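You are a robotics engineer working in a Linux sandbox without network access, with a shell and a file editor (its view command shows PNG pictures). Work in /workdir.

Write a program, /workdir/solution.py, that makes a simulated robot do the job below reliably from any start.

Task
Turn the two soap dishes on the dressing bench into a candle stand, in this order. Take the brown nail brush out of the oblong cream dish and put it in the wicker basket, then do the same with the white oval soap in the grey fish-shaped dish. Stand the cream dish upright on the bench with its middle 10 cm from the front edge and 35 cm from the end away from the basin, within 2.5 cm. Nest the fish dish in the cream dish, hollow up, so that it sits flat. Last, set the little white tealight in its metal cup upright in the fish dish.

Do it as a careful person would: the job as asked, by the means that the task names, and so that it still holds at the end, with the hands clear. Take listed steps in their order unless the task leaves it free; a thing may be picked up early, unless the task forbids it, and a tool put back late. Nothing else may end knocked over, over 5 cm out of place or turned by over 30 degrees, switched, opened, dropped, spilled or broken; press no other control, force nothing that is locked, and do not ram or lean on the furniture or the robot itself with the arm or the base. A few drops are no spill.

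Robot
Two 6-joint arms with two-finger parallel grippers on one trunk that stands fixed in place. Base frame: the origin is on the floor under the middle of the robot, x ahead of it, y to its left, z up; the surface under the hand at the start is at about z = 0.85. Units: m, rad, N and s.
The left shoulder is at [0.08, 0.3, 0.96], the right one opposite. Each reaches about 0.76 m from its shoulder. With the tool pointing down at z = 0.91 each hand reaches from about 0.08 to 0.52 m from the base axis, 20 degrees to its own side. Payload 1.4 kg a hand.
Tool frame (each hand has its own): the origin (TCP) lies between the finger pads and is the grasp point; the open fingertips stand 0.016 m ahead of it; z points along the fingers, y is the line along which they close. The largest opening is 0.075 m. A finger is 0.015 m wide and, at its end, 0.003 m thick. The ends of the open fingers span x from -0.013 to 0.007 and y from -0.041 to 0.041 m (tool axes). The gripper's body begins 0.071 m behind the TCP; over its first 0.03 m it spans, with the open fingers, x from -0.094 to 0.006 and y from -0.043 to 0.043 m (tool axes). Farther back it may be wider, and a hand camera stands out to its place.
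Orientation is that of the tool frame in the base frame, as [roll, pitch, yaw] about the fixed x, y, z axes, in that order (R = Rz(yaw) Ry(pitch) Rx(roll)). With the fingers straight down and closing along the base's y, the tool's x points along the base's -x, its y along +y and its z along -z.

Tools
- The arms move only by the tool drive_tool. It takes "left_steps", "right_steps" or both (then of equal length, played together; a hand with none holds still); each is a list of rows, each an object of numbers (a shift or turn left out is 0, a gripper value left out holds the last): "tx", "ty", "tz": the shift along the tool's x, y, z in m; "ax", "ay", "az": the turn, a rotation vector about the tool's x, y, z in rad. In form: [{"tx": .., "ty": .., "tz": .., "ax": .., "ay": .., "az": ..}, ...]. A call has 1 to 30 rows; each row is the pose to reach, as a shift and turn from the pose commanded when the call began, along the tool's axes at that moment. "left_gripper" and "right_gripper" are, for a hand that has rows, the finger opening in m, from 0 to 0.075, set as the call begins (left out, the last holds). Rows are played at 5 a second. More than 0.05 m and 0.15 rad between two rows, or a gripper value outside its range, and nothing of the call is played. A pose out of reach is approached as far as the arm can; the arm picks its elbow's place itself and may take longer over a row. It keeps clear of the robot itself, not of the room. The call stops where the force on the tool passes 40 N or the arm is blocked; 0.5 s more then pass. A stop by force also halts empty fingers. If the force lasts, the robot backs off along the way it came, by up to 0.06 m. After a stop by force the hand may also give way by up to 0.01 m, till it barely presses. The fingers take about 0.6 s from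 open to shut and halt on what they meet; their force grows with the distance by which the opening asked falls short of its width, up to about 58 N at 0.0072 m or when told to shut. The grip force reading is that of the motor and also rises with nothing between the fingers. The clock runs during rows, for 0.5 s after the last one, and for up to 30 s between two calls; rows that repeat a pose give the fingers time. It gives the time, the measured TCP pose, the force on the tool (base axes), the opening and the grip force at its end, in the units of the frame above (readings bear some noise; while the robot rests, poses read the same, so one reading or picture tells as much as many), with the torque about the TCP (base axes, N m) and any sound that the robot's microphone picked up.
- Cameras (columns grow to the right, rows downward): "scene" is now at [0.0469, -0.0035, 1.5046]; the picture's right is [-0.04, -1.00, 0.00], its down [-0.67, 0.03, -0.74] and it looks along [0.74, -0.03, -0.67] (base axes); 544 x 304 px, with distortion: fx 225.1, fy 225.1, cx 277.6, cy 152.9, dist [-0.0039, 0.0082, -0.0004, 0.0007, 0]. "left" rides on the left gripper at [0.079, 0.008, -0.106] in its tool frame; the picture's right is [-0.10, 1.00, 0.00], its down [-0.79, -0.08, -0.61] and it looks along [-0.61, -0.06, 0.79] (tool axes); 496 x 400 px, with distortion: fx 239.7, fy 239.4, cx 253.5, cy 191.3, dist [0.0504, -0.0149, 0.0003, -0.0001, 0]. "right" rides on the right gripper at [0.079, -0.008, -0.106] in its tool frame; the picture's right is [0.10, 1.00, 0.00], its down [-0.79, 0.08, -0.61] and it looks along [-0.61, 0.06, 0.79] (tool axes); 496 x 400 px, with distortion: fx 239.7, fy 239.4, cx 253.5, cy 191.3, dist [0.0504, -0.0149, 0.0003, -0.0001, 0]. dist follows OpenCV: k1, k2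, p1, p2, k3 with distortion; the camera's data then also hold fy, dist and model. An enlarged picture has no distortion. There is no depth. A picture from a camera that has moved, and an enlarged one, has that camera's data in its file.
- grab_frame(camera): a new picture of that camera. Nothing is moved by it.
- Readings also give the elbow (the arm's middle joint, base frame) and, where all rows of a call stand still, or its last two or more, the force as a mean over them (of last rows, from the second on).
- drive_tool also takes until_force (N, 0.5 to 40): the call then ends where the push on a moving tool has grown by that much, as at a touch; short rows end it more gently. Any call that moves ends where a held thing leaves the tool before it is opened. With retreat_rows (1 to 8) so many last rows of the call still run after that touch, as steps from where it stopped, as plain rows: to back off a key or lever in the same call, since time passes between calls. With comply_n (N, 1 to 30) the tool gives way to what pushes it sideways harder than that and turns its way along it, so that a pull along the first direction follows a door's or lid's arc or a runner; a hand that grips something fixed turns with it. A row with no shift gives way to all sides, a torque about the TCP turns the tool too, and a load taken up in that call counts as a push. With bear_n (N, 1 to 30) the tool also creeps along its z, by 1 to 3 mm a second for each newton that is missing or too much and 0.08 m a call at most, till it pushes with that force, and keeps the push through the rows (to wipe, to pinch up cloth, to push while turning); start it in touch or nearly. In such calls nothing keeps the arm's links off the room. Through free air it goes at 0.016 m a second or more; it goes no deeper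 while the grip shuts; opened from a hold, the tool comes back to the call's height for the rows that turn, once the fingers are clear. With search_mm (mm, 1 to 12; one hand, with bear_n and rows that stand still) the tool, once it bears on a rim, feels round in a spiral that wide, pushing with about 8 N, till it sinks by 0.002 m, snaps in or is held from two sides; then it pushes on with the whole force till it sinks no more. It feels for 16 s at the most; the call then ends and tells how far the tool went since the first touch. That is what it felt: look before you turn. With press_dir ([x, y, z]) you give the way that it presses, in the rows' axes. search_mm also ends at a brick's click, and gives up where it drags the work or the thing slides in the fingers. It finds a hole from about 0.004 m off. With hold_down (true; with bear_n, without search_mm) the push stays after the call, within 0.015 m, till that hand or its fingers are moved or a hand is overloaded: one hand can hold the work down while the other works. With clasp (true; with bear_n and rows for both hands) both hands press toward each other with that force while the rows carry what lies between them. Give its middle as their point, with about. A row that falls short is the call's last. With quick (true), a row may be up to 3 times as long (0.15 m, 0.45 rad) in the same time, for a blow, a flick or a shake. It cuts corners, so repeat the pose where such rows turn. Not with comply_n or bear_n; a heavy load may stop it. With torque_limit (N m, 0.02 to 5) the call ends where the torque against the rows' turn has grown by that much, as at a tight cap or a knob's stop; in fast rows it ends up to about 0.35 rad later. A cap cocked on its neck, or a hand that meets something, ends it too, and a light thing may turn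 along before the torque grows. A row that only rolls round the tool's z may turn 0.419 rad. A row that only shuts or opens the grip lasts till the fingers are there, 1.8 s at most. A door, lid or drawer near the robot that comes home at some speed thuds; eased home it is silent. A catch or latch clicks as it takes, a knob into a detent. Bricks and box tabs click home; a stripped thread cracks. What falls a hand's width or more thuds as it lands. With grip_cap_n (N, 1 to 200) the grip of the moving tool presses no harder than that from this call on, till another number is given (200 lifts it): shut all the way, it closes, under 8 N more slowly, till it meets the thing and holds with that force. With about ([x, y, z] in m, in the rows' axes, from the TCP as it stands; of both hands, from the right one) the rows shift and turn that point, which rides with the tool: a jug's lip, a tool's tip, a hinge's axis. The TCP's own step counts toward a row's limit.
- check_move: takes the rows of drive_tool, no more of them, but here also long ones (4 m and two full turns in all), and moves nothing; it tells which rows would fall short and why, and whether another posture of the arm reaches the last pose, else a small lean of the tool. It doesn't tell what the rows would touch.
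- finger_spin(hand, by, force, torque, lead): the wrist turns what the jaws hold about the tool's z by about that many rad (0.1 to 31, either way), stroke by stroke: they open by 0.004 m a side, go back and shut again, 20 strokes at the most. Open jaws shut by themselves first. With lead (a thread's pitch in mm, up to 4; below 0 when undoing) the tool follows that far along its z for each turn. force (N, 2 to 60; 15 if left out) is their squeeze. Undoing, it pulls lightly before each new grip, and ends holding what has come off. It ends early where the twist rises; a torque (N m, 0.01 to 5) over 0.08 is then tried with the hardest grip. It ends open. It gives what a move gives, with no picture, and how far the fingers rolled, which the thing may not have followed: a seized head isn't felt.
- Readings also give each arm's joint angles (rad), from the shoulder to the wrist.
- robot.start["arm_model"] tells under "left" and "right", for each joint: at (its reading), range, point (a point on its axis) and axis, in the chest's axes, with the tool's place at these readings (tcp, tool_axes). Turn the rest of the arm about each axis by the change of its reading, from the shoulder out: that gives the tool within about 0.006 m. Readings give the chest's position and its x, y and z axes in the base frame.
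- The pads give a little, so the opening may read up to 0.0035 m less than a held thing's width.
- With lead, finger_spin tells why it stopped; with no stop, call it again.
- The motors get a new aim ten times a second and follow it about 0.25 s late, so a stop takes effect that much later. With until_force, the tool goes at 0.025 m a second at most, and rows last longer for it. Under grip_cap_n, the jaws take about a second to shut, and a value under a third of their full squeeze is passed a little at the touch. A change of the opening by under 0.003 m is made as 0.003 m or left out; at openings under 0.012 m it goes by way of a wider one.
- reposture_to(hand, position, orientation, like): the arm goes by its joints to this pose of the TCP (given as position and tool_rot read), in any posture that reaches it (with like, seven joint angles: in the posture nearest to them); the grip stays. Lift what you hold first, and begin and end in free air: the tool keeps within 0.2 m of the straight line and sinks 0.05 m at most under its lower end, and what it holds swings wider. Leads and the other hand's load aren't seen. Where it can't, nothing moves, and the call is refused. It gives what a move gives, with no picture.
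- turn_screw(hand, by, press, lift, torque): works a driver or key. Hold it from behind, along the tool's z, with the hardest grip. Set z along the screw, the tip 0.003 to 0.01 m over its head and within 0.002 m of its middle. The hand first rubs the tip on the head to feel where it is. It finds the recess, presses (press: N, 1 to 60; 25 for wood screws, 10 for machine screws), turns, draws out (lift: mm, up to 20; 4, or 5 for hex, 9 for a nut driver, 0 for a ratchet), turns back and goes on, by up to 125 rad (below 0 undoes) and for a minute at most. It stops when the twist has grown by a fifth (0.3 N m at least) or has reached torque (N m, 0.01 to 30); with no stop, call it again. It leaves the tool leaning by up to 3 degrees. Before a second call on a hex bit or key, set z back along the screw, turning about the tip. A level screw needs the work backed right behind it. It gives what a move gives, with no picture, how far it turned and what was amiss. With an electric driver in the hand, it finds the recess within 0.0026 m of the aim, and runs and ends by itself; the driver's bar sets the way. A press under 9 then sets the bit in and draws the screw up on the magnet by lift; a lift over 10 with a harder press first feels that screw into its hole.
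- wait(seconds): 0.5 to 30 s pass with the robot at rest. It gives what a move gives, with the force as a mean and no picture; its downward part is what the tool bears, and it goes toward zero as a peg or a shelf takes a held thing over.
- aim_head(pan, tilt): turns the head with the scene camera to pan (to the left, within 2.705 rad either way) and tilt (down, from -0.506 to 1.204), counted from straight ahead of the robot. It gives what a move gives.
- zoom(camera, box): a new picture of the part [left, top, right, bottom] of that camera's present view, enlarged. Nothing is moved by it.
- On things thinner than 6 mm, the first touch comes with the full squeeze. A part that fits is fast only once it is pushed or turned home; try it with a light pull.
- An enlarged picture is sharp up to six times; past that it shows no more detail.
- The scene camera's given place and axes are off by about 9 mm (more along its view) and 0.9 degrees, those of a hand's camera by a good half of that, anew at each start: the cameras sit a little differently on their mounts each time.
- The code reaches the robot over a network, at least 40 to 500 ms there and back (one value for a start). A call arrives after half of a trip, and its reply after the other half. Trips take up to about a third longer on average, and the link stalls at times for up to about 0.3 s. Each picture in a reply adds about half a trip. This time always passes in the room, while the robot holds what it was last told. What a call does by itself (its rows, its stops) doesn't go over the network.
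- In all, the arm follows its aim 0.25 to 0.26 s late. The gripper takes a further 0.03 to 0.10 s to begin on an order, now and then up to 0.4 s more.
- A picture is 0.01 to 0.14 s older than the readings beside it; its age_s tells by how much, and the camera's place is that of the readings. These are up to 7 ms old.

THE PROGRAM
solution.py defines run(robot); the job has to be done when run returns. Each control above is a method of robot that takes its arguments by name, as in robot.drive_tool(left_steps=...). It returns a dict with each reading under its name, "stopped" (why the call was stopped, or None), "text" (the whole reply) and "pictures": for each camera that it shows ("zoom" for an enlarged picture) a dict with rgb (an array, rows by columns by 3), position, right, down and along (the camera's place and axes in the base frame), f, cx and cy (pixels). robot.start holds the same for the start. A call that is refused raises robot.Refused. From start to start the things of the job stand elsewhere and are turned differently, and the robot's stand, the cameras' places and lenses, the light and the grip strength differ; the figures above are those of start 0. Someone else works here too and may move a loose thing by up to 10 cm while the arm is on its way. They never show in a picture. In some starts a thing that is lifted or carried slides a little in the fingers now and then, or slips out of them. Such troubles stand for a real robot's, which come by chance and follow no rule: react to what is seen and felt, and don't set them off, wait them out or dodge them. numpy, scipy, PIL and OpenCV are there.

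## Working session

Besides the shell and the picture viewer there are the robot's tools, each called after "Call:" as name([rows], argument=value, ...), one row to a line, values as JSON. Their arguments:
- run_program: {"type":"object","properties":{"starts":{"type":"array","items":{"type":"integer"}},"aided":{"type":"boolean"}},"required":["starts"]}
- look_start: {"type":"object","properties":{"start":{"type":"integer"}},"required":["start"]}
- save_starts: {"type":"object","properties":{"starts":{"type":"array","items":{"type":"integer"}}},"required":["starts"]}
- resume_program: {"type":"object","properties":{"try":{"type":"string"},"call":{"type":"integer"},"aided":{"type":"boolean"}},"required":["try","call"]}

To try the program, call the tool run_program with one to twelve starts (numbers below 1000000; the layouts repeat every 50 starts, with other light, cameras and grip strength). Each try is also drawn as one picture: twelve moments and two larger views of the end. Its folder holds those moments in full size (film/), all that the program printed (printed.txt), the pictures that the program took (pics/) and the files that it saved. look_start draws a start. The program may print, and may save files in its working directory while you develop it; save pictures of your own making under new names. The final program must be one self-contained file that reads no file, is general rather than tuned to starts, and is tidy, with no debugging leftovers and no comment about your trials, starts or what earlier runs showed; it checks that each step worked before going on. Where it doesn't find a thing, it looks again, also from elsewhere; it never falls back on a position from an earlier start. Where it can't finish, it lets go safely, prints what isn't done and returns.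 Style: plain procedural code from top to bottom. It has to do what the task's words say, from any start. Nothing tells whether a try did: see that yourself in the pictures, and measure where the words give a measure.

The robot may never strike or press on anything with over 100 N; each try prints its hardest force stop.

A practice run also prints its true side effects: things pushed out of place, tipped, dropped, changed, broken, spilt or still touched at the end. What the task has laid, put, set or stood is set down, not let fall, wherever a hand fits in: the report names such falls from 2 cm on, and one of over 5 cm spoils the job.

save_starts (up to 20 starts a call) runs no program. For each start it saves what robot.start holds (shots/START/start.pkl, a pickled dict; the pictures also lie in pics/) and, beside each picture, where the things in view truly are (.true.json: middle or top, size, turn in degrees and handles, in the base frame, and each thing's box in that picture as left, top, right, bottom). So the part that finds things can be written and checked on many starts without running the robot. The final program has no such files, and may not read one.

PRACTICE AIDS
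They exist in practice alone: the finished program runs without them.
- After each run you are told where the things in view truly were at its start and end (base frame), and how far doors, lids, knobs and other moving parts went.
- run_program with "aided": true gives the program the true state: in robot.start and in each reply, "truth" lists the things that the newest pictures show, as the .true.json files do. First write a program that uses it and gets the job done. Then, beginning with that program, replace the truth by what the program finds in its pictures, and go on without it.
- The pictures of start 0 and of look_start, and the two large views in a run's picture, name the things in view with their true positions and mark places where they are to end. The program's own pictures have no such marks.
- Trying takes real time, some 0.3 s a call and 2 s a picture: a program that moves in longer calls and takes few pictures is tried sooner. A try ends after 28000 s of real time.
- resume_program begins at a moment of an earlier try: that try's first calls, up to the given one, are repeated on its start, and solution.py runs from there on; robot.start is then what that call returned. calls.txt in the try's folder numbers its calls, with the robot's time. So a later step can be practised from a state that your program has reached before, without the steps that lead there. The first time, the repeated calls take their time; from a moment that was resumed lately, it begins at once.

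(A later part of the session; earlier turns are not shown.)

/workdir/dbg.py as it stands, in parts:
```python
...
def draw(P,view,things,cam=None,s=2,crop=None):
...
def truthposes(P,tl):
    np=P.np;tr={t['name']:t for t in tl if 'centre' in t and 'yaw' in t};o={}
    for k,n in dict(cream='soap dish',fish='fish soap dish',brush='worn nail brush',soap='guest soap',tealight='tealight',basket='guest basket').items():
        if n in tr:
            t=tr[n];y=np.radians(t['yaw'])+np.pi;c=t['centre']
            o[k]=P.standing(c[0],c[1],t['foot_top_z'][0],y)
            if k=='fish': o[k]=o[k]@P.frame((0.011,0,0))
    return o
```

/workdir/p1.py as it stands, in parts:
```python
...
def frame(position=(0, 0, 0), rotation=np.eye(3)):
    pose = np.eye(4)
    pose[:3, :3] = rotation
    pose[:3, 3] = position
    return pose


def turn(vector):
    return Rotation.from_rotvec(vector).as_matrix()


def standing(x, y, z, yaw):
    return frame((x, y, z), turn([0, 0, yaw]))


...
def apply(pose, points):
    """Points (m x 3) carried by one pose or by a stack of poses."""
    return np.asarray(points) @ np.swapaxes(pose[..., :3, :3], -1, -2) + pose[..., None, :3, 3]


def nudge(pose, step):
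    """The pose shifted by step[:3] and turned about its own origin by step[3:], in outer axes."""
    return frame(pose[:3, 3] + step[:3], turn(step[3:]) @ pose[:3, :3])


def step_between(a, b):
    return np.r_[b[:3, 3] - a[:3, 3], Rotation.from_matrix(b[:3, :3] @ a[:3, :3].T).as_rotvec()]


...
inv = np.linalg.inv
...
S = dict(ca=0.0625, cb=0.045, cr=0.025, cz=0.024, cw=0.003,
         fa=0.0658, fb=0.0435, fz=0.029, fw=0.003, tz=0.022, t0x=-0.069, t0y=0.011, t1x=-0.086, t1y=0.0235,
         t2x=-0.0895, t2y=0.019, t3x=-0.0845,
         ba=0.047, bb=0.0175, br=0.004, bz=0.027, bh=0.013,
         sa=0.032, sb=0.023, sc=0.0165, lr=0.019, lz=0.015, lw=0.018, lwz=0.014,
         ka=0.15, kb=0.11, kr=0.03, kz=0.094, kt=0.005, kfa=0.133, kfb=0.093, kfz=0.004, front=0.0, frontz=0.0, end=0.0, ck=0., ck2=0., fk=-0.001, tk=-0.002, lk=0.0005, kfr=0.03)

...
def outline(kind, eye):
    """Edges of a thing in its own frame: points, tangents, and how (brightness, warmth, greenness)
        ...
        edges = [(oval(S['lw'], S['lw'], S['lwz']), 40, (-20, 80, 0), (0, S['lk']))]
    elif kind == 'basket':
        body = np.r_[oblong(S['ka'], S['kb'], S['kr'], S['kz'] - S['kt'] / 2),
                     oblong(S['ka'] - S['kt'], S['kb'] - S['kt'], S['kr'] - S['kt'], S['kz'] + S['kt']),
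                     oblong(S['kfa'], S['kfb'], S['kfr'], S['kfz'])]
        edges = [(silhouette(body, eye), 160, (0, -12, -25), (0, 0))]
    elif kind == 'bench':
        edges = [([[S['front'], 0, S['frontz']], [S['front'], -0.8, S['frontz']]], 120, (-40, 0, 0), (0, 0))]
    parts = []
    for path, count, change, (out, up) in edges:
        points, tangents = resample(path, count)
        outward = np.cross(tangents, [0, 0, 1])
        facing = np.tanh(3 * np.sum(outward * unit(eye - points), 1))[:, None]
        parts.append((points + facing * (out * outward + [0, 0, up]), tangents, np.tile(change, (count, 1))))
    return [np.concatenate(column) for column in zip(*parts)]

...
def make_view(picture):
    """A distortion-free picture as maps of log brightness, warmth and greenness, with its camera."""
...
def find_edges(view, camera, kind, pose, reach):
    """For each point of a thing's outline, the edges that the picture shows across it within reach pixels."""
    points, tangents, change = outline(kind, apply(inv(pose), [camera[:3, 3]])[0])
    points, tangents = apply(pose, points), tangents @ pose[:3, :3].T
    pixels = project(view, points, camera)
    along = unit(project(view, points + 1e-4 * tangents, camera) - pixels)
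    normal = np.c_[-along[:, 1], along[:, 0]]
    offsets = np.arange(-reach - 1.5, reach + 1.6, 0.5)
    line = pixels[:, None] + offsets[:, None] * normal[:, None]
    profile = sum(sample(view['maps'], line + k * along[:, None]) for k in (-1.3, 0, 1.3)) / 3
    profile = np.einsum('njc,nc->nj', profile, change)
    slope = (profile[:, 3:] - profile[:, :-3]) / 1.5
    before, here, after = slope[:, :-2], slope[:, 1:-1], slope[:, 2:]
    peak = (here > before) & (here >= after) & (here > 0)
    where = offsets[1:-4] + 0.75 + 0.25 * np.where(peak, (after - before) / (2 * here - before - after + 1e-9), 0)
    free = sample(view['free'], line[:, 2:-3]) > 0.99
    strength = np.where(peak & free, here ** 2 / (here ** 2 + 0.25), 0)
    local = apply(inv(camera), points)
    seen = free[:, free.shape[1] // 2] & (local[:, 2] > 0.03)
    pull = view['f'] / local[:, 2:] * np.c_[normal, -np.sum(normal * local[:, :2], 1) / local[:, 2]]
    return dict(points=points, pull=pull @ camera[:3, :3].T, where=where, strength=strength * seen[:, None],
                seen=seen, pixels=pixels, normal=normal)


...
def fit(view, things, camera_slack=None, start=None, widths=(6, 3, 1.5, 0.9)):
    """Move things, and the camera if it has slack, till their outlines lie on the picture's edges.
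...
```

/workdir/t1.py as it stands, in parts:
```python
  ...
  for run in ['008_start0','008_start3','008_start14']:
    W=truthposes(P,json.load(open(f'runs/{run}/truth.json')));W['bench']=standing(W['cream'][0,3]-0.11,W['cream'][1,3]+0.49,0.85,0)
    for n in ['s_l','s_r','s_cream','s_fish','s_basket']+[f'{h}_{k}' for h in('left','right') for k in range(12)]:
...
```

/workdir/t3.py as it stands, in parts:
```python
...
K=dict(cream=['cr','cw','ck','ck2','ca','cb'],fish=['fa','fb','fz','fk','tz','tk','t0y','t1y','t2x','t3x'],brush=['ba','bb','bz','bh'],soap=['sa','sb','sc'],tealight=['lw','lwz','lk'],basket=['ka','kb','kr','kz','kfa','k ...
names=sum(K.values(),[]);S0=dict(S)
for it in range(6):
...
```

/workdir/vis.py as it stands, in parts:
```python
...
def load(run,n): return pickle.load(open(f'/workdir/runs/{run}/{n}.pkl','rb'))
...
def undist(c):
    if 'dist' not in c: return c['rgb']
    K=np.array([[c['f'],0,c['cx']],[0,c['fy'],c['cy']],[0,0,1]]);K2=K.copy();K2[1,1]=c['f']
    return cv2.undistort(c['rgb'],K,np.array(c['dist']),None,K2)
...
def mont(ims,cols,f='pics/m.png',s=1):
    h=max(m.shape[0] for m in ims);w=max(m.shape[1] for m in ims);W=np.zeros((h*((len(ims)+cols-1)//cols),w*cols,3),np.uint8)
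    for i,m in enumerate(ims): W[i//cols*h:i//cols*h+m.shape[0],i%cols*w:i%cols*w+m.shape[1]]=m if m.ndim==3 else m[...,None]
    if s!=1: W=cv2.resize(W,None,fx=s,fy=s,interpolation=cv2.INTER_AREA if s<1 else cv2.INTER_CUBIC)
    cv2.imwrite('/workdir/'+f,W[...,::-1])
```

```bash
cd /workdir; export OMP_NUM_THREADS=1 OPENBLAS_NUM_THREADS=1; python3 - <<'E'
s=open('dbg.py').read()
s=s.replace("    return o\n","    for t in tl:\n        if t['name']=='guest basket' and 'top' in t: o['basket']=P.standing(t['top'][0],t['top'][1],0.85,np.radians(t['yaw']))\n    return o\n")
open('dbg.py','w').write(s)
import pickle,json,numpy as np,p1,dbg
D=pickle.load(open('D2.pkl','rb'))
for j,(run,n,c,r,things,p,m,C) in enumerate(D):
    B=dbg.truthposes(p1,json.load(open(f'runs/{run}/truth.json')))['basket']
    things=things+[('basket',B,np.r_[0.0004,0.0004,0,0,0,0.005])];D[j]=(run,n,c,r,things,p+[B],m,C)
pickle.dump(D,open('D.pkl','wb'))
E
sed -i "s/^names=sum/S.update(pickle.load(open('S.pkl','rb')));names=sum/" t3.py; python3 t3.py | sed 's/np.float64//g'
cat > t4.py <<'E'
from p1 import *
import pickle
D=pickle.load(open('D2.pkl','rb'))
np.set_printoptions(linewidth=200,suppress=True,precision=1)
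for run,n,c,r,things,p,m,C in D:
    v=make_view(c)['pose']
    if n[0]=='s':
        if n in('s_l','s_r'): s=step_between(v,p[0]);print(run[4:],n,s[:3]*1000,np.degrees(s[3:]))
        continue
    if run=='008_start14': continue
    h=n.split('_')[0];Tr=frame(r[h+'_position'],Rotation.from_euler('xyz',r[h+'_tool_rot']).as_matrix())
    Tt=p[0]@inv(v)@Tr;s=step_between(Tr,Tt)
    print(run[4:],n,s[:3]*1000,np.degrees(s[3:]),'tool',Tr[:3,:3].T@s[:3]*1000,np.degrees(Tr[:3,:3].T@s[3:]),np.delete(r[h+'_joint angles'],2))
E
python3 t4.py
```

```text
{'cr': (25.4), 'cw': (3.0), 'ck': (0.4), 'ck2': (-0.4), 'ca': (62.3), 'cb': (44.9), 'fa': (65.5), 'fb': (44.5), 'fz': (30.2), 'fk': (-0.9), 'tz': (23.6), 'tk': (-2.8), 't0y': (11.8), 't1y': (24.5), 't2x': (-89.4), 't3x': (-84.7), 'ba': (47.1), 'bb': (17.8), 'bz': (25.4), 'bh': (12.8), 'sa': (32.5), 'sb': (23.8), 'sc': (17.5), 'lw': (18.2), 'lwz': (16.3), 'lk': (0.6), 'ka': (147.9), 'kb': (105.2), 'kr': (32.8), 'kz': (95.6), 'kfa': (132.3), 'kfb': (92.4), 'kfr': (23.5), 'kfz': (6.7), 'front': (0.3), 'frontz': (-3.2)}
{('cream', True): (0.9, 0.87), ('fish', True): (0.67, 0.43), ('brush', True): (0.83, 0.79), ('soap', True): (0.81, 0.2), ('bench', True): (0.97, 0.96), ('basket', True): (0.63, 0.13), ('tealight', True): (0.95, 0.88), ('cream', False): (0.71, 0.51), ('brush', False): (0.74, 0.56), ('bench', False): (0.78, 0.36), ('basket', False): (0.7, 0.3), ('fish', False): (0.79, 0.62), ('soap', False): (0.81, 0.58), ('tealight', False): (0.86, 0.18)}
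start0 s_l [10.3 -2.8 -6.3] [1.2 0.2 1.1]
start0 s_r [11.5 -4.  -5.5] [1.3 0.3 1.1]
start0 left_0 [  6.3   5.4 -10. ] [2.3 0.8 4.4] tool [-6.5  2.3 11. ] [-2.6 -3.  -3.1] [0.8 0.7 0.9 1.2 1.8 1.7]
start0 left_1 [-2.5  4.7 -7.5] [0.4 2.2 4.2] tool [ 7.7 -1.1  5.1] [-0.2  3.2 -3.5] [ 0.3  0.   1.9  0.7  1.7 -0.6]
start0 left_2 [-0.4  5.4 -4.6] [2.7 1.4 4.5] tool [2.  5.5 4.1] [-3.6  1.6 -3.8] [0.5 0.7 0.7 1.5 1.6 0.4]
start0 left_3 [  5.6   6.1 -12. ] [1.9 1.6 4.2] tool [-5.8  6.8 11.5] [-3.2 -2.  -3.1] [0.7 0.5 1.4 0.8 1.7 1.4]
start0 left_4 [-4.3  3.8 -5.9] [1.4 1.7 4.4] tool [ 7.1 -2.6  3.4] [-0.7  3.4 -3.5] [ 0.3  0.2  1.7  0.8  1.7 -0.6]
start0 left_5 [-10.3   5.2  -3.3] [ 3.6 -1.1  5.6] tool [ 9.4 -7.3 -1.4] [-3.7  4.3 -3.6] [ 0.6  0.4  1.3  1.   1.7 -0.6]
start0 left_6 [  4.4   5.5 -11.3] [2.1 1.5 4.4] tool [-2.1  8.1 10.5] [-3.9 -0.8 -3.2] [0.8 0.5 1.3 0.8 1.7 1.1]
start0 left_7 [ 3.5  2.5 -4.3] [1.7 1.7 4. ] tool [-2.3 -2.5  5.1] [-2.  -2.3 -3.4] [0.3 0.5 1.2 1.3 1.7 1.8]
start0 left_8 [ 0.   8.3 -9.7] [2.1 1.9 4.7] tool [10.4  2.4  6.9] [-1.   3.6 -4.1] [ 0.5  0.4  1.4  0.9  1.5 -0.6]
start0 left_9 [  3.9   4.9 -10.5] [2.2 2.1 4.5] tool [-3.4  7.5  9. ] [-3.8 -1.  -3.7] [0.7 0.5 1.3 0.8 1.6 1.1]
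start0 left_10 [-3.9  3.  -3.4] [2.2 1.2 5. ] tool [ 5.1 -1.7  2.5] [-1.   3.6 -4.1] [ 0.3  0.5  1.2  1.2  1.7 -0.5]
start0 left_11 [ 1.2  4.8 -6.5] [2.4 1.7 4.6] tool [-1.   5.4  6. ] [-3.9  0.2 -3.9] [0.5 0.6 1.1 1.2 1.6 0.8]
start0 right_0 [-6.4 -3.9  0.5] [ 2.1  1.5 -0.7] tool [ 6.5 -3.1 -2.2] [-2.1  1.1  1.3] [0.3 0.7 0.7 1.5 1.4 0.3]
start0 right_1 [-5.1 -7.2 -3. ] [ 2.1  1.8 -0.6] tool [ 8.9 -2.4  0.6] [-2.5 -0.1  1.3] [ 0.4  0.7  0.9  1.4  1.4 -0.3]
start0 right_2 [  2.  -10.5  -5.3] [ 0.6  2.5 -0.1] tool [10.6  5.2  1.1] [-1.6 -1.6  1.2] [ 0.6  0.7  1.   1.1  1.4 -1.5]
start0 right_3 [-3.1 -7.5 -4.9] [ 1.5  2.6 -0.1] tool [7.9 4.1 3. ] [-2.6 -1.3  0.8] [ 0.5  0.6  1.1  1.2  1.6 -1.1]
start0 right_4 [-3.6 -8.2 -4.7] [1.5 2.3 0.3] tool [9.6 3.1 1. ] [-2.5 -1.   0.8] [ 0.4  0.4  1.5  0.9  1.5 -1. ]
start0 right_5 [-6.2 -7.  -6.3] [1.1 2.  0.1] tool [ 9.6 -5.7  2. ] [-1.4  1.7  0.7] [0.7 0.7 1.  1.1 1.7 0.4]
start0 right_6 [-5.4 -7.  -4.7] [ 1.6  2.5 -0.4] tool [9.2 2.3 3.2] [-2.9 -0.1  0.8] [ 0.6  0.7  0.9  1.3  1.7 -0.5]
start0 right_7 [-3.9 -7.6 -4.9] [1.6 2.1 0.6] tool [9.1 3.7 0.2] [-2.3 -1.2  0.8] [ 0.4  0.2  1.7  0.7  1.4 -1. ]
start0 right_8 [-5.5 -8.3 -7.6] [1.  2.2 0.5] tool [11.5 -4.3  2.4] [-2.   1.4  0.5] [0.7 0.5 1.2 0.9 1.7 0.2]
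start0 right_9 [-2.6 -7.6 -2.3] [ 1.9  2.  -0. ] tool [ 7.8  2.6 -1.4] [-1.8 -1.7  1.2] [ 0.3  0.4  1.3  1.1  1.2 -1.2]
start0 right_10 [-6.5 -5.2 -0. ] [ 2.2  1.6 -0.6] tool [ 7.3 -3.5 -1.9] [-2.3  1.   1.2] [0.4 0.8 0.7 1.5 1.4 0.2]
start0 right_11 [  1.9 -11.2  -6.5] [ 0.5  2.7 -0.3] tool [11.7  4.9  3.1] [-2.  -1.4  1.1] [ 0.6  0.8  0.8  1.2  1.4 -1.4]
start3 s_l [-5.   5.1  0.3] [ 0.  -0.1 -1.1]
start3 s_r [-4.6  6.2  2.4] [-0.  -0.  -1.2]
start3 left_0 [-5.2  1.4  0.8] [ 0.6 -2.1  1.9] tool [ 4.5 -2.2 -2. ] [-2.3 -1.7 -0.7] [0.6 0.6 1.1 1.1 1.3 0. ]
start3 left_1 [-7.2 -1.7  4.1] [ 0.4 -2.4  0.9] tool [ 4.5 -3.3 -6.4] [-1.6 -1.8 -0.9] [ 0.4  0.2  1.6  1.   1.8 -0. ]
start3 left_2 [-5.4  2.6  3.8] [ 0.4 -2.2  1.1] tool [ 5.  -0.7 -5. ] [-1.7 -1.6 -0.7] [ 0.5  0.6  1.1  1.3  1.6 -0. ]
start3 left_3 [-5.4  2.4  0.6] [-0.9 -2.5  1.5] tool [ 4.  -3.6 -2.6] [-2.3 -1.6 -1.2] [ 0.8  0.7  0.8  1.3  1.6 -0.3]
start3 left_4 [-6.3  2.5  5.8] [ 1.  -2.   1.1] tool [ 4.7 -1.5 -7.4] [-2.2 -1.  -0.5] [ 0.2  0.2  1.5  1.1  1.5 -0.4]
start3 left_5 [-4.5 -7.5  4.8] [ 0.1 -1.4  1.3] tool [ 6.7 -2.9 -6.8] [ 0.6 -1.3 -1.2] [0.8 0.2 1.6 1.  1.9 1.6]
start3 left_6 [-3.6  4.4  4.2] [-0.2 -1.8  1.3] tool [ 1.8 -2.4 -6.5] [-2.2  0.2 -0.5] [ 0.7  0.4  1.4  0.9  1.4 -0.9]
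start3 left_7 [-4.5 -6.4  5. ] [ 0.3 -1.5  1.1] tool [ 5.6 -2.5 -7.1] [ 0.5 -1.5 -1.1] [0.4 0.  1.8 0.9 1.8 1.2]
start3 left_8 [-8.7 -0.6  8.3] [ 1.5 -1.8  2.6] tool [ 2.9 -6.5 -9.7] [-3.  -0.2 -1.7] [ 0.5  0.4  1.3  1.1  1.5 -0.3]
start3 left_9 [-5.9 -3.2  3.5] [ 0.7 -1.2  1.5] tool [ 5.9 -2.9 -3.8] [-0.5 -1.8 -0.6] [0.7 0.4 1.5 0.8 1.5 1. ]
start3 left_10 [-6.3 -0.8  3.6] [ 1.2 -1.1  1.2] tool [ 5.3 -0.8 -5. ] [-0.9 -1.8 -0.3] [-0.1  0.1  1.9  0.9  1.2  0.3]
start3 left_11 [-6.7 -2.4  3.8] [ 0.5 -1.8  1.3] tool [ 5.1 -3.1 -5.5] [-0.9 -1.9 -0.9] [0.6 0.3 1.4 1.  1.6 0.5]
start3 right_0 [  2.7  -5.  -10.7] [-3.3  1.5  1.1] tool [-0.2 -6.4 10.3] [ 2.9  0.4 -2.4] [0.6 0.1 1.8 0.8 1.8 1. ]
start3 right_1 [-1.6 -4.6 -8.8] [-3.2  1.4  1.5] tool [ 6.5 -2.8  7.2] [ 1.5  2.5 -2.4] [0.6 0.2 1.5 1.  1.7 0.1]
start3 right_2 [  3.3  -9.9 -11.9] [-3.6  0.7  1.2] tool [12.3 -1.5  9.9] [-0.3  2.9 -2.5] [ 0.9  0.4  1.4  0.9  1.8 -0.5]
start3 right_3 [-2.7 -2.8 -9. ] [-2.7  1.5  1.5] tool [ 6.8 -1.8  6.8] [ 0.8  2.9 -1.6] [ 0.4  0.2  1.6  1.   1.4 -0.2]
start3 right_4 [ 1.3 -4.  -7.9] [-2.8  2.   1.2] tool [-2.1 -3.9  7.8] [ 3.1  0.1 -1.9] [0.5 0.3 1.4 1.2 1.7 1.2]
start3 right_5 [-0.2 -8.9 -9.8] [-3.5  0.9  1.4] tool [ 9.5 -5.3  7.7] [ 1.2  3.  -2.2] [ 0.8  0.7  0.9  1.2  1.7 -0. ]
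start3 right_6 [  1.   -1.7 -11.8] [-3.3  1.5  1.2] tool [ 1.7 -5.4 10.5] [ 3.   0.4 -2.3] [0.5 0.  1.9 0.8 1.6 1. ]
start3 right_7 [ 0.  -8.3 -8.2] [-3.1  1.5  1.4] tool [ 8.7 -2.8  7.2] [ 0.2  2.8 -2.5] [ 0.7  0.3  1.6  1.   1.8 -0.3]
start3 right_8 [  5.2  -6.2 -12.6] [-4.2  0.6  1.1] tool [-3.2 -7.9 12.3] [ 3. -1. -3.] [0.9 0.3 1.5 0.8 1.9 1.4]
start3 right_9 [ -1.1  -5.3 -12. ] [-2.8  1.4  1.3] tool [9.8 3.4 8.2] [-1.4  2.5 -1.9] [ 0.5 -0.   1.9  0.7  1.5 -0.9]
start3 right_10 [-0.7 -7.6 -8.6] [-2.6  1.6  1.4] tool [7.3 6.3 6.3] [-2.8  1.1 -1.5] [ 0.5  0.3  1.4  1.1  1.4 -1.6]
start3 right_11 [ -0.1  -8.2 -10.3] [-3.3  0.9  1.2] tool [ 9.6 -5.2  7.4] [ 1.   3.  -1.7] [ 0.7  0.6  1.   1.1  1.5 -0.1]
start14 s_l [7.1 3.7 5.6] [-0.6  0.1 -0.3]
start14 s_r [10.7 -0.2  9.4] [-0.3  0.5 -0.2]
```

```bash
cd /workdir; export OMP_NUM_THREADS=1 OPENBLAS_NUM_THREADS=1; cat > t5.py <<'E'
from p1 import *
import pickle
from scipy.optimize import least_squares
D=pickle.load(open('D2.pkl','rb'))
np.set_printoptions(linewidth=200,suppress=True,precision=1)
def chain(h,q):
    s=1 if h=='left' else -1
    Pt=np.array([[0.06,0,0],[0.08,0,0],[0.08,0,0.264],[0.02,0,0.509],[0.02,0,0.5829],[0.02,0,0.5829]])+[0,0.3*s,0.96]
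    A=np.array([[0,0,-s],[0,1,0],[0,1,0],[0,1,0],[-s,0,0],[0,0,-s]],float);T=np.eye(4);ps=[];ax=[]
    for p,a,x in zip(Pt,A,q):
        ps.append(apply(T,[p])[0]);ax.append(T[:3,:3]@a);R=turn(a*x);T=T@frame(p-R@p,R)
    return T@frame((0.064,0.3*s,0.96+0.7493)),np.array(ps),np.array(ax)
def torque(h,q):
    T,ps,ax=chain(h,q);cs=[(ps[1]+ps[2])/2,(ps[2]+ps[3])/2,ps[4],apply(T,[[-0.044,0,-0.09]])[0]];ms=[1.4,1.0,0.8,0.7];fr=[1,2,3,5]
    return np.array([sum(m*np.cross(c-ps[j],[0,0,-9.81])@ax[j] for c,m,f in zip(cs,ms,fr) if f>=j) for j in range(6)])
for run in ['008_start0','008_start3','008_start14']:
  for h in ['left','right']:
    obs=[]
    for rn,n,c,r,things,p,m,C in D:
        if rn==run and n.startswith(h):
            Tr=frame(r[h+'_position'],Rotation.from_euler('xyz',r[h+'_tool_rot']).as_matrix())
            q=np.delete(r[h+'_joint angles'],2)
            obs.append((q,Tr,inv(Tr)@make_view(c)['pose'],p[0],torque(h,q),chain(h,q)[0]))
    for mode in (0,1,2):
        def res(x,full=False):
            o=[]
            for q,Tr,M,Cam,tq,T0 in obs:
                T=Tr@inv(T0)@chain(h,q+x[:6]+(mode>0)*x[12:18]*tq)[0]@nudge(M,x[6:12])
                if mode==2: T=nudge(frame((0.06,0,0.96)),x[18:])@inv(frame((0.06,0,0.96)))@T
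                s=step_between(T@inv(M),Cam@inv(M));o.append(np.r_[s[:3]*1000,np.degrees(s[3:])*3])
            if full: return np.array(o)
            return np.r_[np.ravel(o),x[:6]/0.04,x[6:9]/0.004,x[9:12]/0.008,x[12:18]/[0.003,0.003,0.003,0.02,0.02,0.02],x[18:21]/0.005,x[21:]/0.01]
        x=least_squares(res,np.zeros(24),loss='soft_l1',x_scale=0.01).x;o=res(x,True)
        print(run[4:],h,mode,'dq',np.degrees(x[:6]),'mount',x[6:9]*1000,np.degrees(x[9:12]),'c',x[12:18]*1000,'rms',np.sqrt((o**2).mean(0))/[1,1,1,3,3,3]) if mode!=2 else print('     base',x[18:21]*1000,np.degrees(x[21:]),np.sqrt((o**2).mean(0))/[1,1,1,3,3,3])
for s in range(3):
    d=pickle.load(open(f'shots/{s}/start.pkl','rb'))
    for h in ['left','right']:
        Tr=frame(d[h+'_position'],Rotation.from_euler('xyz',d[h+'_tool_rot']).as_matrix());c=d['pictures'][h]
        print((inv(Tr)@make_view(c)['pose'])[:3].ravel()*1000,c['f'],c['cx'],c['cy'])
E
python3 t5.py
python3 -c "
from vis import *
ims=[]
for s,h in [(1,'left'),(2,'left'),(1,'right')]:
    c=pickle.load(open(f'shots/{s}/start.pkl','rb'))['pictures'][h]
    ims.append(cv2.resize((255*(undist(c)/255.)**0.6).astype(np.uint8)[145:285,90:420],None,fx=3.2,fy=3.2,interpolation=cv2.INTER_CUBIC))
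mont(ims[1:],1)"
```

```text
start0 left 0 dq [-2.2 -0.7  1.5 -3.7  1.7  0.8] mount [-1.3  0.4 -8.9] [-0.4  0.3 -0.1] c [0. 0. 0. 0. 0. 0.] rms [3.1 1.3 2.5 0.6 0.7 0.4]
start0 left 1 dq [-2.1  0.3  1.2 -4.5  1.7  0.5] mount [-0.6  0.6 -8.6] [-0.4  0.3 -0. ] c [ 0.  -1.9  0.5 25.2 -3.2  0. ] rms [2.9 0.9 2.5 0.6 0.7 0.3]
     base [5.3 7.7 4.3] [ 0.6 -0.2 -0.6] [2.3 0.8 2.  0.6 0.6 0.4]
start0 right 0 dq [-1.3 -1.8  1.8 -1.8 -2.1 -1. ] mount [ 4.3 -2.4 -7.3] [-0.7 -0.3  0. ] c [0. 0. 0. 0. 0. 0.] rms [0.9 1.5 1.4 0.1 0.1 0.2]
start0 right 1 dq [-1.3 -1.4  1.3 -2.  -2.  -0.9] mount [ 4.5 -2.2 -7.4] [-0.7 -0.3  0. ] c [-0.  -0.5  0.8 20.6  2.9  0. ] rms [0.9 1.3 1.4 0.1 0.1 0.1]
     base [ 5.1 -6.3 -2. ] [-0.7 -0.3 -0.3] [0.3 0.6 0.6 0.1 0.1 0.1]
start3 left 0 dq [ 0.9  0.3  0.7 -0.5  1.4  1.3] mount [ 7.  -1.2  0. ] [-0.6 -0.6  0. ] c [0. 0. 0. 0. 0. 0.] rms [1.6 1.7 2.3 0.5 0.3 0.4]
start3 left 1 dq [ 0.9  0.6  0.9 -0.4  1.3  1.4] mount [ 6.7 -1.4 -0. ] [-0.6 -0.6  0. ] c [-0.  -0.7 -0.3 -6.7 -1.8  0. ] rms [1.4 1.8 2.3 0.5 0.4 0.4]
     base [-3.4 -3.3 -9.4] [ 0.3 -1.   0.4] [0.9 0.9 1.8 0.4 0.2 0.4]
start3 right 0 dq [-2.4 -0.5  0.1 -0.6  0.3 -2.9] mount [ 0.4  3.  -6.7] [ 0.   0.3 -0.1] c [0. 0. 0. 0. 0. 0.] rms [1.5 2.8 2.3 0.3 0.3 0.2]
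start3 right 1 dq [-2.5  0.4 -0.  -0.9  0.3 -3. ] mount [ 0.   3.1 -6.6] [ 0.   0.3 -0.1] c [-0.  -2.   0.4  7.6 -0.8  0. ] rms [1.8 2.3 2.3 0.3 0.3 0.2]
     base [ 8.1 -6.3 11.4] [-0.6  0.6  0.3] [1.3 1.1 1.6 0.3 0.2 0.2]
start14 left 0 dq [-1.1 -0.3  0.1 -1.4  0.9 -2.1] mount [-1.5  2.3  6.9] [-0. -0.  0.] c [0. 0. 0. 0. 0. 0.] rms [1.4 1.5 0.9 0.2 0.2 0.2]
start14 left 1 dq [-1.2  0.8  0.1 -1.   1.  -1.5] mount [-1.8  2.7  6.5] [-0.  -0.1 -0. ] c [-0.  -1.8 -0.7  9.8  3.6  0. ] rms [1.2 1.3 1.  0.2 0.2 0.2]
     base [ 5.5  2.5 -1.4] [ 0.2 -0.2 -0.1] [0.7 0.5 0.5 0.2 0.2 0.2]
start14 right 0 dq [ 1.8  0.4  1.6 -0.1  2.   1.2] mount [ 1.  -0.7  3.9] [ 0.1 -0.6  0.1] c [0. 0. 0. 0. 0. 0.] rms [2.1 2.  3.9 0.4 0.7 0.2]
start14 right 1 dq [1.8 0.6 2.  0.2 2.  1.2] mount [ 1.  -0.7  3.9] [ 0.1 -0.6  0.1] c [  0.   -0.3  -1.3 -18.3   2.4   0. ] rms [1.9 2.  3.8 0.3 0.7 0.2]
     base [ -6.3   4.9 -14.1] [ 0.1 -1.6 -0.7] [1.  0.8 2.  0.4 0.2 0.1]
[ -97.7 -786.6 -609.6   80.3  995.2  -77.5  -59.5    8.3   -0.4 -612.5  790.4 -106.2] 239.7 253.5 191.3
[  95.8 -786.2 -610.5   78.6  995.4   75.4   59.1   -7.8   -0.4 -613.3  789.8 -106.9] 239.7 253.5 191.3
[ -99.1 -786.9 -609.    79.9  995.1  -78.8  -60.1    6.8   -0.7 -612.   790.9 -105.8] 239.7 253.5 191.3
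[  97.  -786.8 -609.5   79.5  995.3   77.3   58.6   -7.     1.  -612.3  790.6 -106.6] 239.7 253.5 191.3
[ -97.7 -786.5 -609.9   79.7  995.2  -77.5  -59.6    6.9   -0.4 -612.8  790.3 -106.1] 239.7 253.5 191.3
[  97.9 -786.6 -609.7   79.8  995.2   77.    60.4   -7.    -0.6 -612.7  790.3 -106.8] 239.7 253.5 191.3
```

View /workdir/pics/m.png

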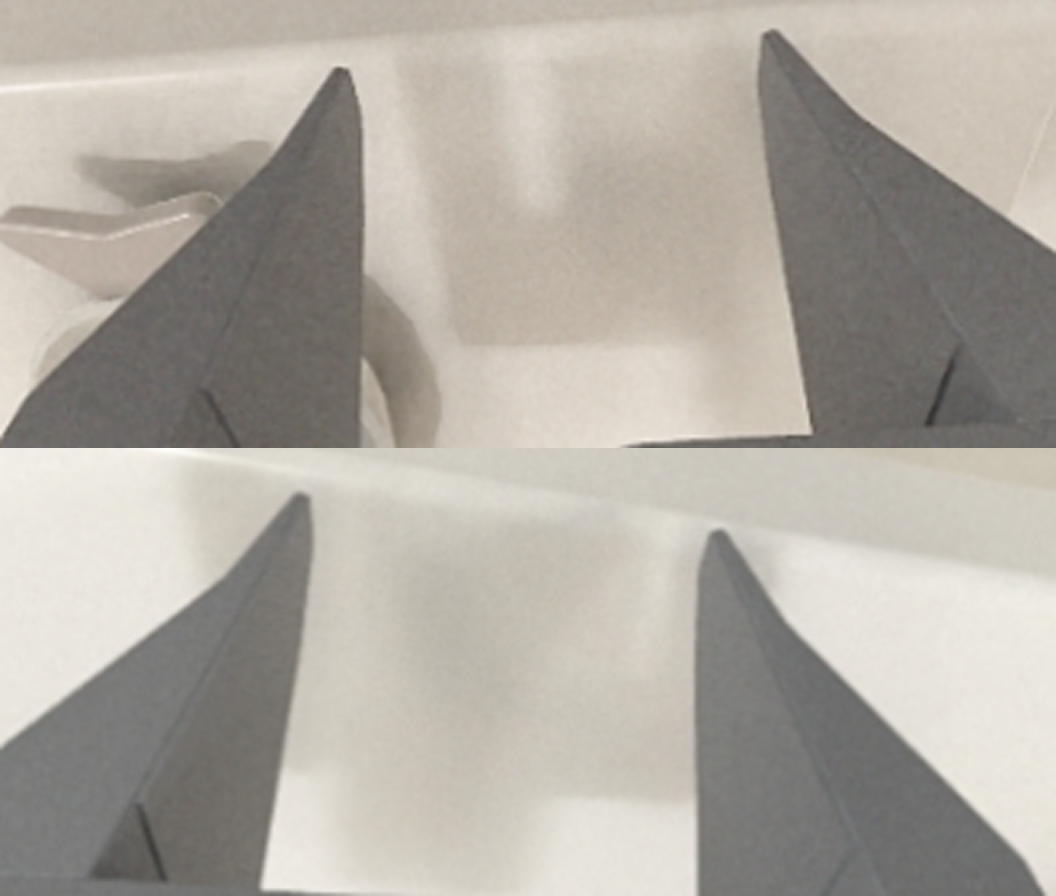

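```bash
cd /workdir; export OMP_NUM_THREADS=1 OPENBLAS_NUM_THREADS=1; python3 - <<'E'
s=open('p1.py').read()
s=s.replace("""    parts = []
    for path""","""    elif kind == 'fingers':
        finger = np.array([[S['ax'], 0, -0.025], [S['bx'], 0, 0.0135], [S['cx'], S['cy'], 0.016], [S['cx'], S['dy'], 0.016],
                           [0.006, S['ey'], S['ez']], [0.007, S['fy'], -0.03]]) + [0, 0.0375, 0]
        edges = []
        for path in (finger[::-1], finger * [1, -1, 1]):
            edges += [(path[i:i + 2], count, (10, 0, 0), (0, 0)) for i, count in enumerate((12, 6, 3, 6, 12))]
    parts = []
    for path""")
s=s.replace("front=0.0,","ax=-0.044,bx=-0.007,cx=0.005,cy=0.0003,dy=0.003,ey=0.0075,ez=-0.003,fy=0.023,front=0.0,")
open('p1.py','w').write(s)
E
cat > t6.py <<'E'
import p1 as P,sys
from p1 import *
from dbg import *
V=[];Ps=[]
for s in range(50):
    d=pickle.load(open(f'shots/{s}/start.pkl','rb'))
    for h in ['left','right']:
        Tr=frame(d[h+'_position'],Rotation.from_euler('xyz',d[h+'_tool_rot']).as_matrix())
        v=make_view(d['pictures'][h]);v['pose']=inv(Tr)@v['pose'];v['free'][:]=1;V.append(v);Ps.append(None)
names=['ax','bx','cx','cy','dy','ey','ez','fy'];S0=dict(S);I=np.eye(4);sl=np.r_[[0.004]*3,[0.007]*3]
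for it in range(8):
    H=np.zeros((len(names),)*2);g=np.zeros(len(names));ms=[];st=[]
    for j,v in enumerate(V):
        p,m,C=fit(v,[('fingers',I,np.zeros(6))],sl,None,widths=(10,6,3,1.5,1));Ps[j]=p;ms.append(m[0][0]);dr=step_between(v['pose'],p[0]);st.append(dr)
        if it>1 and m[0][0]<0.6: continue
        e=find_edges(v,p[0],'fingers',I,6);h=e['strength']**4*np.exp(-e['where']**2/(2*(3 if it<3 else 1.5)**2));i=h.argmax(1);ar=np.arange(len(i))
        B=np.zeros((len(i),len(names)))
        for nm in names:
            S[nm]+=1e-4;q=outline('fingers',p[0][:3,3])[0];S[nm]-=1e-4
            B[:,names.index(nm)]=np.sum((q-e['points'])*e['pull'],1)/1e-4
        A=-np.c_[e['pull'],np.cross(e['points']-p[0][:3,3],e['pull'])];y=e['where'][ar,i];w=h[ar,i]/2.5
        Pm=np.diag(1/sl**2);AA=inv(A.T@(A*w[:,None])+Pm);AB=A.T@(B*w[:,None])
        H+=B.T@(B*w[:,None])-AB.T@AA@AB;g+=B.T@(w*y)-AB.T@AA@(A.T@(w*y)-Pm@dr)
    pr=np.eye(len(names))/0.002**2
    dx=np.linalg.solve(H+pr,g-pr@np.array([S[n]-S0[n] for n in names]))
    for n,x in zip(names,dx): S[n]+=x
    print({n:round(float(S[n])*1000,1) for n in names},np.round([np.mean(ms),np.min(ms)],2))
st=np.array(st)*1000;print(st.mean(0).round(1),st.std(0).round(1),np.abs(st).max(0).round(1))
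S2=pickle.load(open('S.pkl','rb'));S2.update({n:S[n] for n in names});pickle.dump(S2,open('S2.pkl','wb'))
S.update(S2)
D=pickle.load(open('D2.pkl','rb'))
for rn,n,c,r,things,p,m,C in D:
    if n in('left_0','right_0','left_3','right_3'):
        h=n[:-2];Tr=frame(r[h+'_position'],Rotation.from_euler('xyz',r[h+'_tool_rot']).as_matrix())
        v=make_view(c);v['pose']=inv(Tr)@v['pose'];v['free'][:]=1
        p,m,C=fit(v,[('fingers',I,np.zeros(6))],sl,None,widths=(10,6,3,1.5,1));s=step_between(v['pose'],p[0]);print(rn,n,(s[:3]*1000).round(1),np.degrees(s[3:]).round(1),round(m[0][0],2))
j=int(np.argmin(ms));mont([draw(P,V[j],[('fingers',I)],Ps[j][0],4)[550:1050,450:1550]],1)
E
python3 t6.py
```

```text
{'ax': -34.5, 'bx': -10.0, 'cx': 5.0, 'cy': -0.6, 'dy': 2.5, 'ey': 6.8, 'ez': -9.8, 'fy': 12.2} [0.31 0.25]
{'ax': -35.5, 'bx': -9.2, 'cx': 4.9, 'cy': -0.2, 'dy': 2.8, 'ey': 6.7, 'ez': -11.6, 'fy': 13.1} [0.84 0.7 ]
{'ax': -35.4, 'bx': -8.9, 'cx': 4.8, 'cy': -0.1, 'dy': 2.8, 'ey': 6.7, 'ez': -11.8, 'fy': 13.1} [0.92 0.79]
{'ax': -35.3, 'bx': -8.8, 'cx': 4.8, 'cy': -0.0, 'dy': 2.8, 'ey': 6.7, 'ez': -11.9, 'fy': 13.1} [0.92 0.79]
{'ax': -35.3, 'bx': -8.7, 'cx': 4.7, 'cy': 0.0, 'dy': 2.8, 'ey': 6.7, 'ez': -11.9, 'fy': 13.1} [0.92 0.79]
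{'ax': -35.3, 'bx': -8.7, 'cx': 4.7, 'cy': 0.0, 'dy': 2.9, 'ey': 6.7, 'ez': -11.9, 'fy': 13.1} [0.92 0.79]
{'ax': -35.3, 'bx': -8.6, 'cx': 4.7, 'cy': 0.0, 'dy': 2.9, 'ey': 6.7, 'ez': -11.9, 'fy': 13.1} [0.92 0.79]
{'ax': -35.2, 'bx': -8.6, 'cx': 4.7, 'cy': 0.0, 'dy': 2.9, 'ey': 6.7, 'ez': -12.0, 'fy': 13.1} [0.92 0.79]
[-0.2  0.6  0.2 -0.8 -0.  -0.1] [4.6 3.4 5.  3.4 2.1 2.5] [ 9.7  9.3 12.5  9.6  4.9  7. ]
008_start0 left_0 [ 1.6 -0.8  1. ] [ 0.1  0.2 -0.1] 0.9
008_start0 left_3 [ 0.6 -0.6  1.9] [ 0.1  0.2 -0.1] 0.93
008_start0 right_0 [ 5.5 -0.7 -0. ] [-0.2  0.1  0.1] 0.87
008_start0 right_3 [4.4 0.7 0.5] [-0.2  0.1  0.1] 0.9
008_start3 left_0 [ 4.1 -0.6 -2.4] [-0.5  0.1  0.2] 0.93
008_start3 left_3 [ 3.7 -0.1 -2.6] [-0.5  0.   0.2] 0.94
008_start3 right_0 [1.1 2.1 4.9] [ 0.   0.1 -0.1] 0.95
008_start3 right_3 [1.2 2.5 5.1] [ 0.1  0.2 -0.1] 0.92
008_start14 left_0 [-3.1  2.3 12.9] [-0.2  0.1 -0. ] 0.86
008_start14 left_3 [-3.   2.7 12.6] [-0.2  0.1 -0.1] 0.94
008_start14 right_0 [-2.2 -1.4 -3.4] [ 0.3 -0.  -0.2] 0.92
008_start14 right_3 [-2.2 -1.1 -3.9] [ 0.2 -0.1 -0.1] 0.93
```

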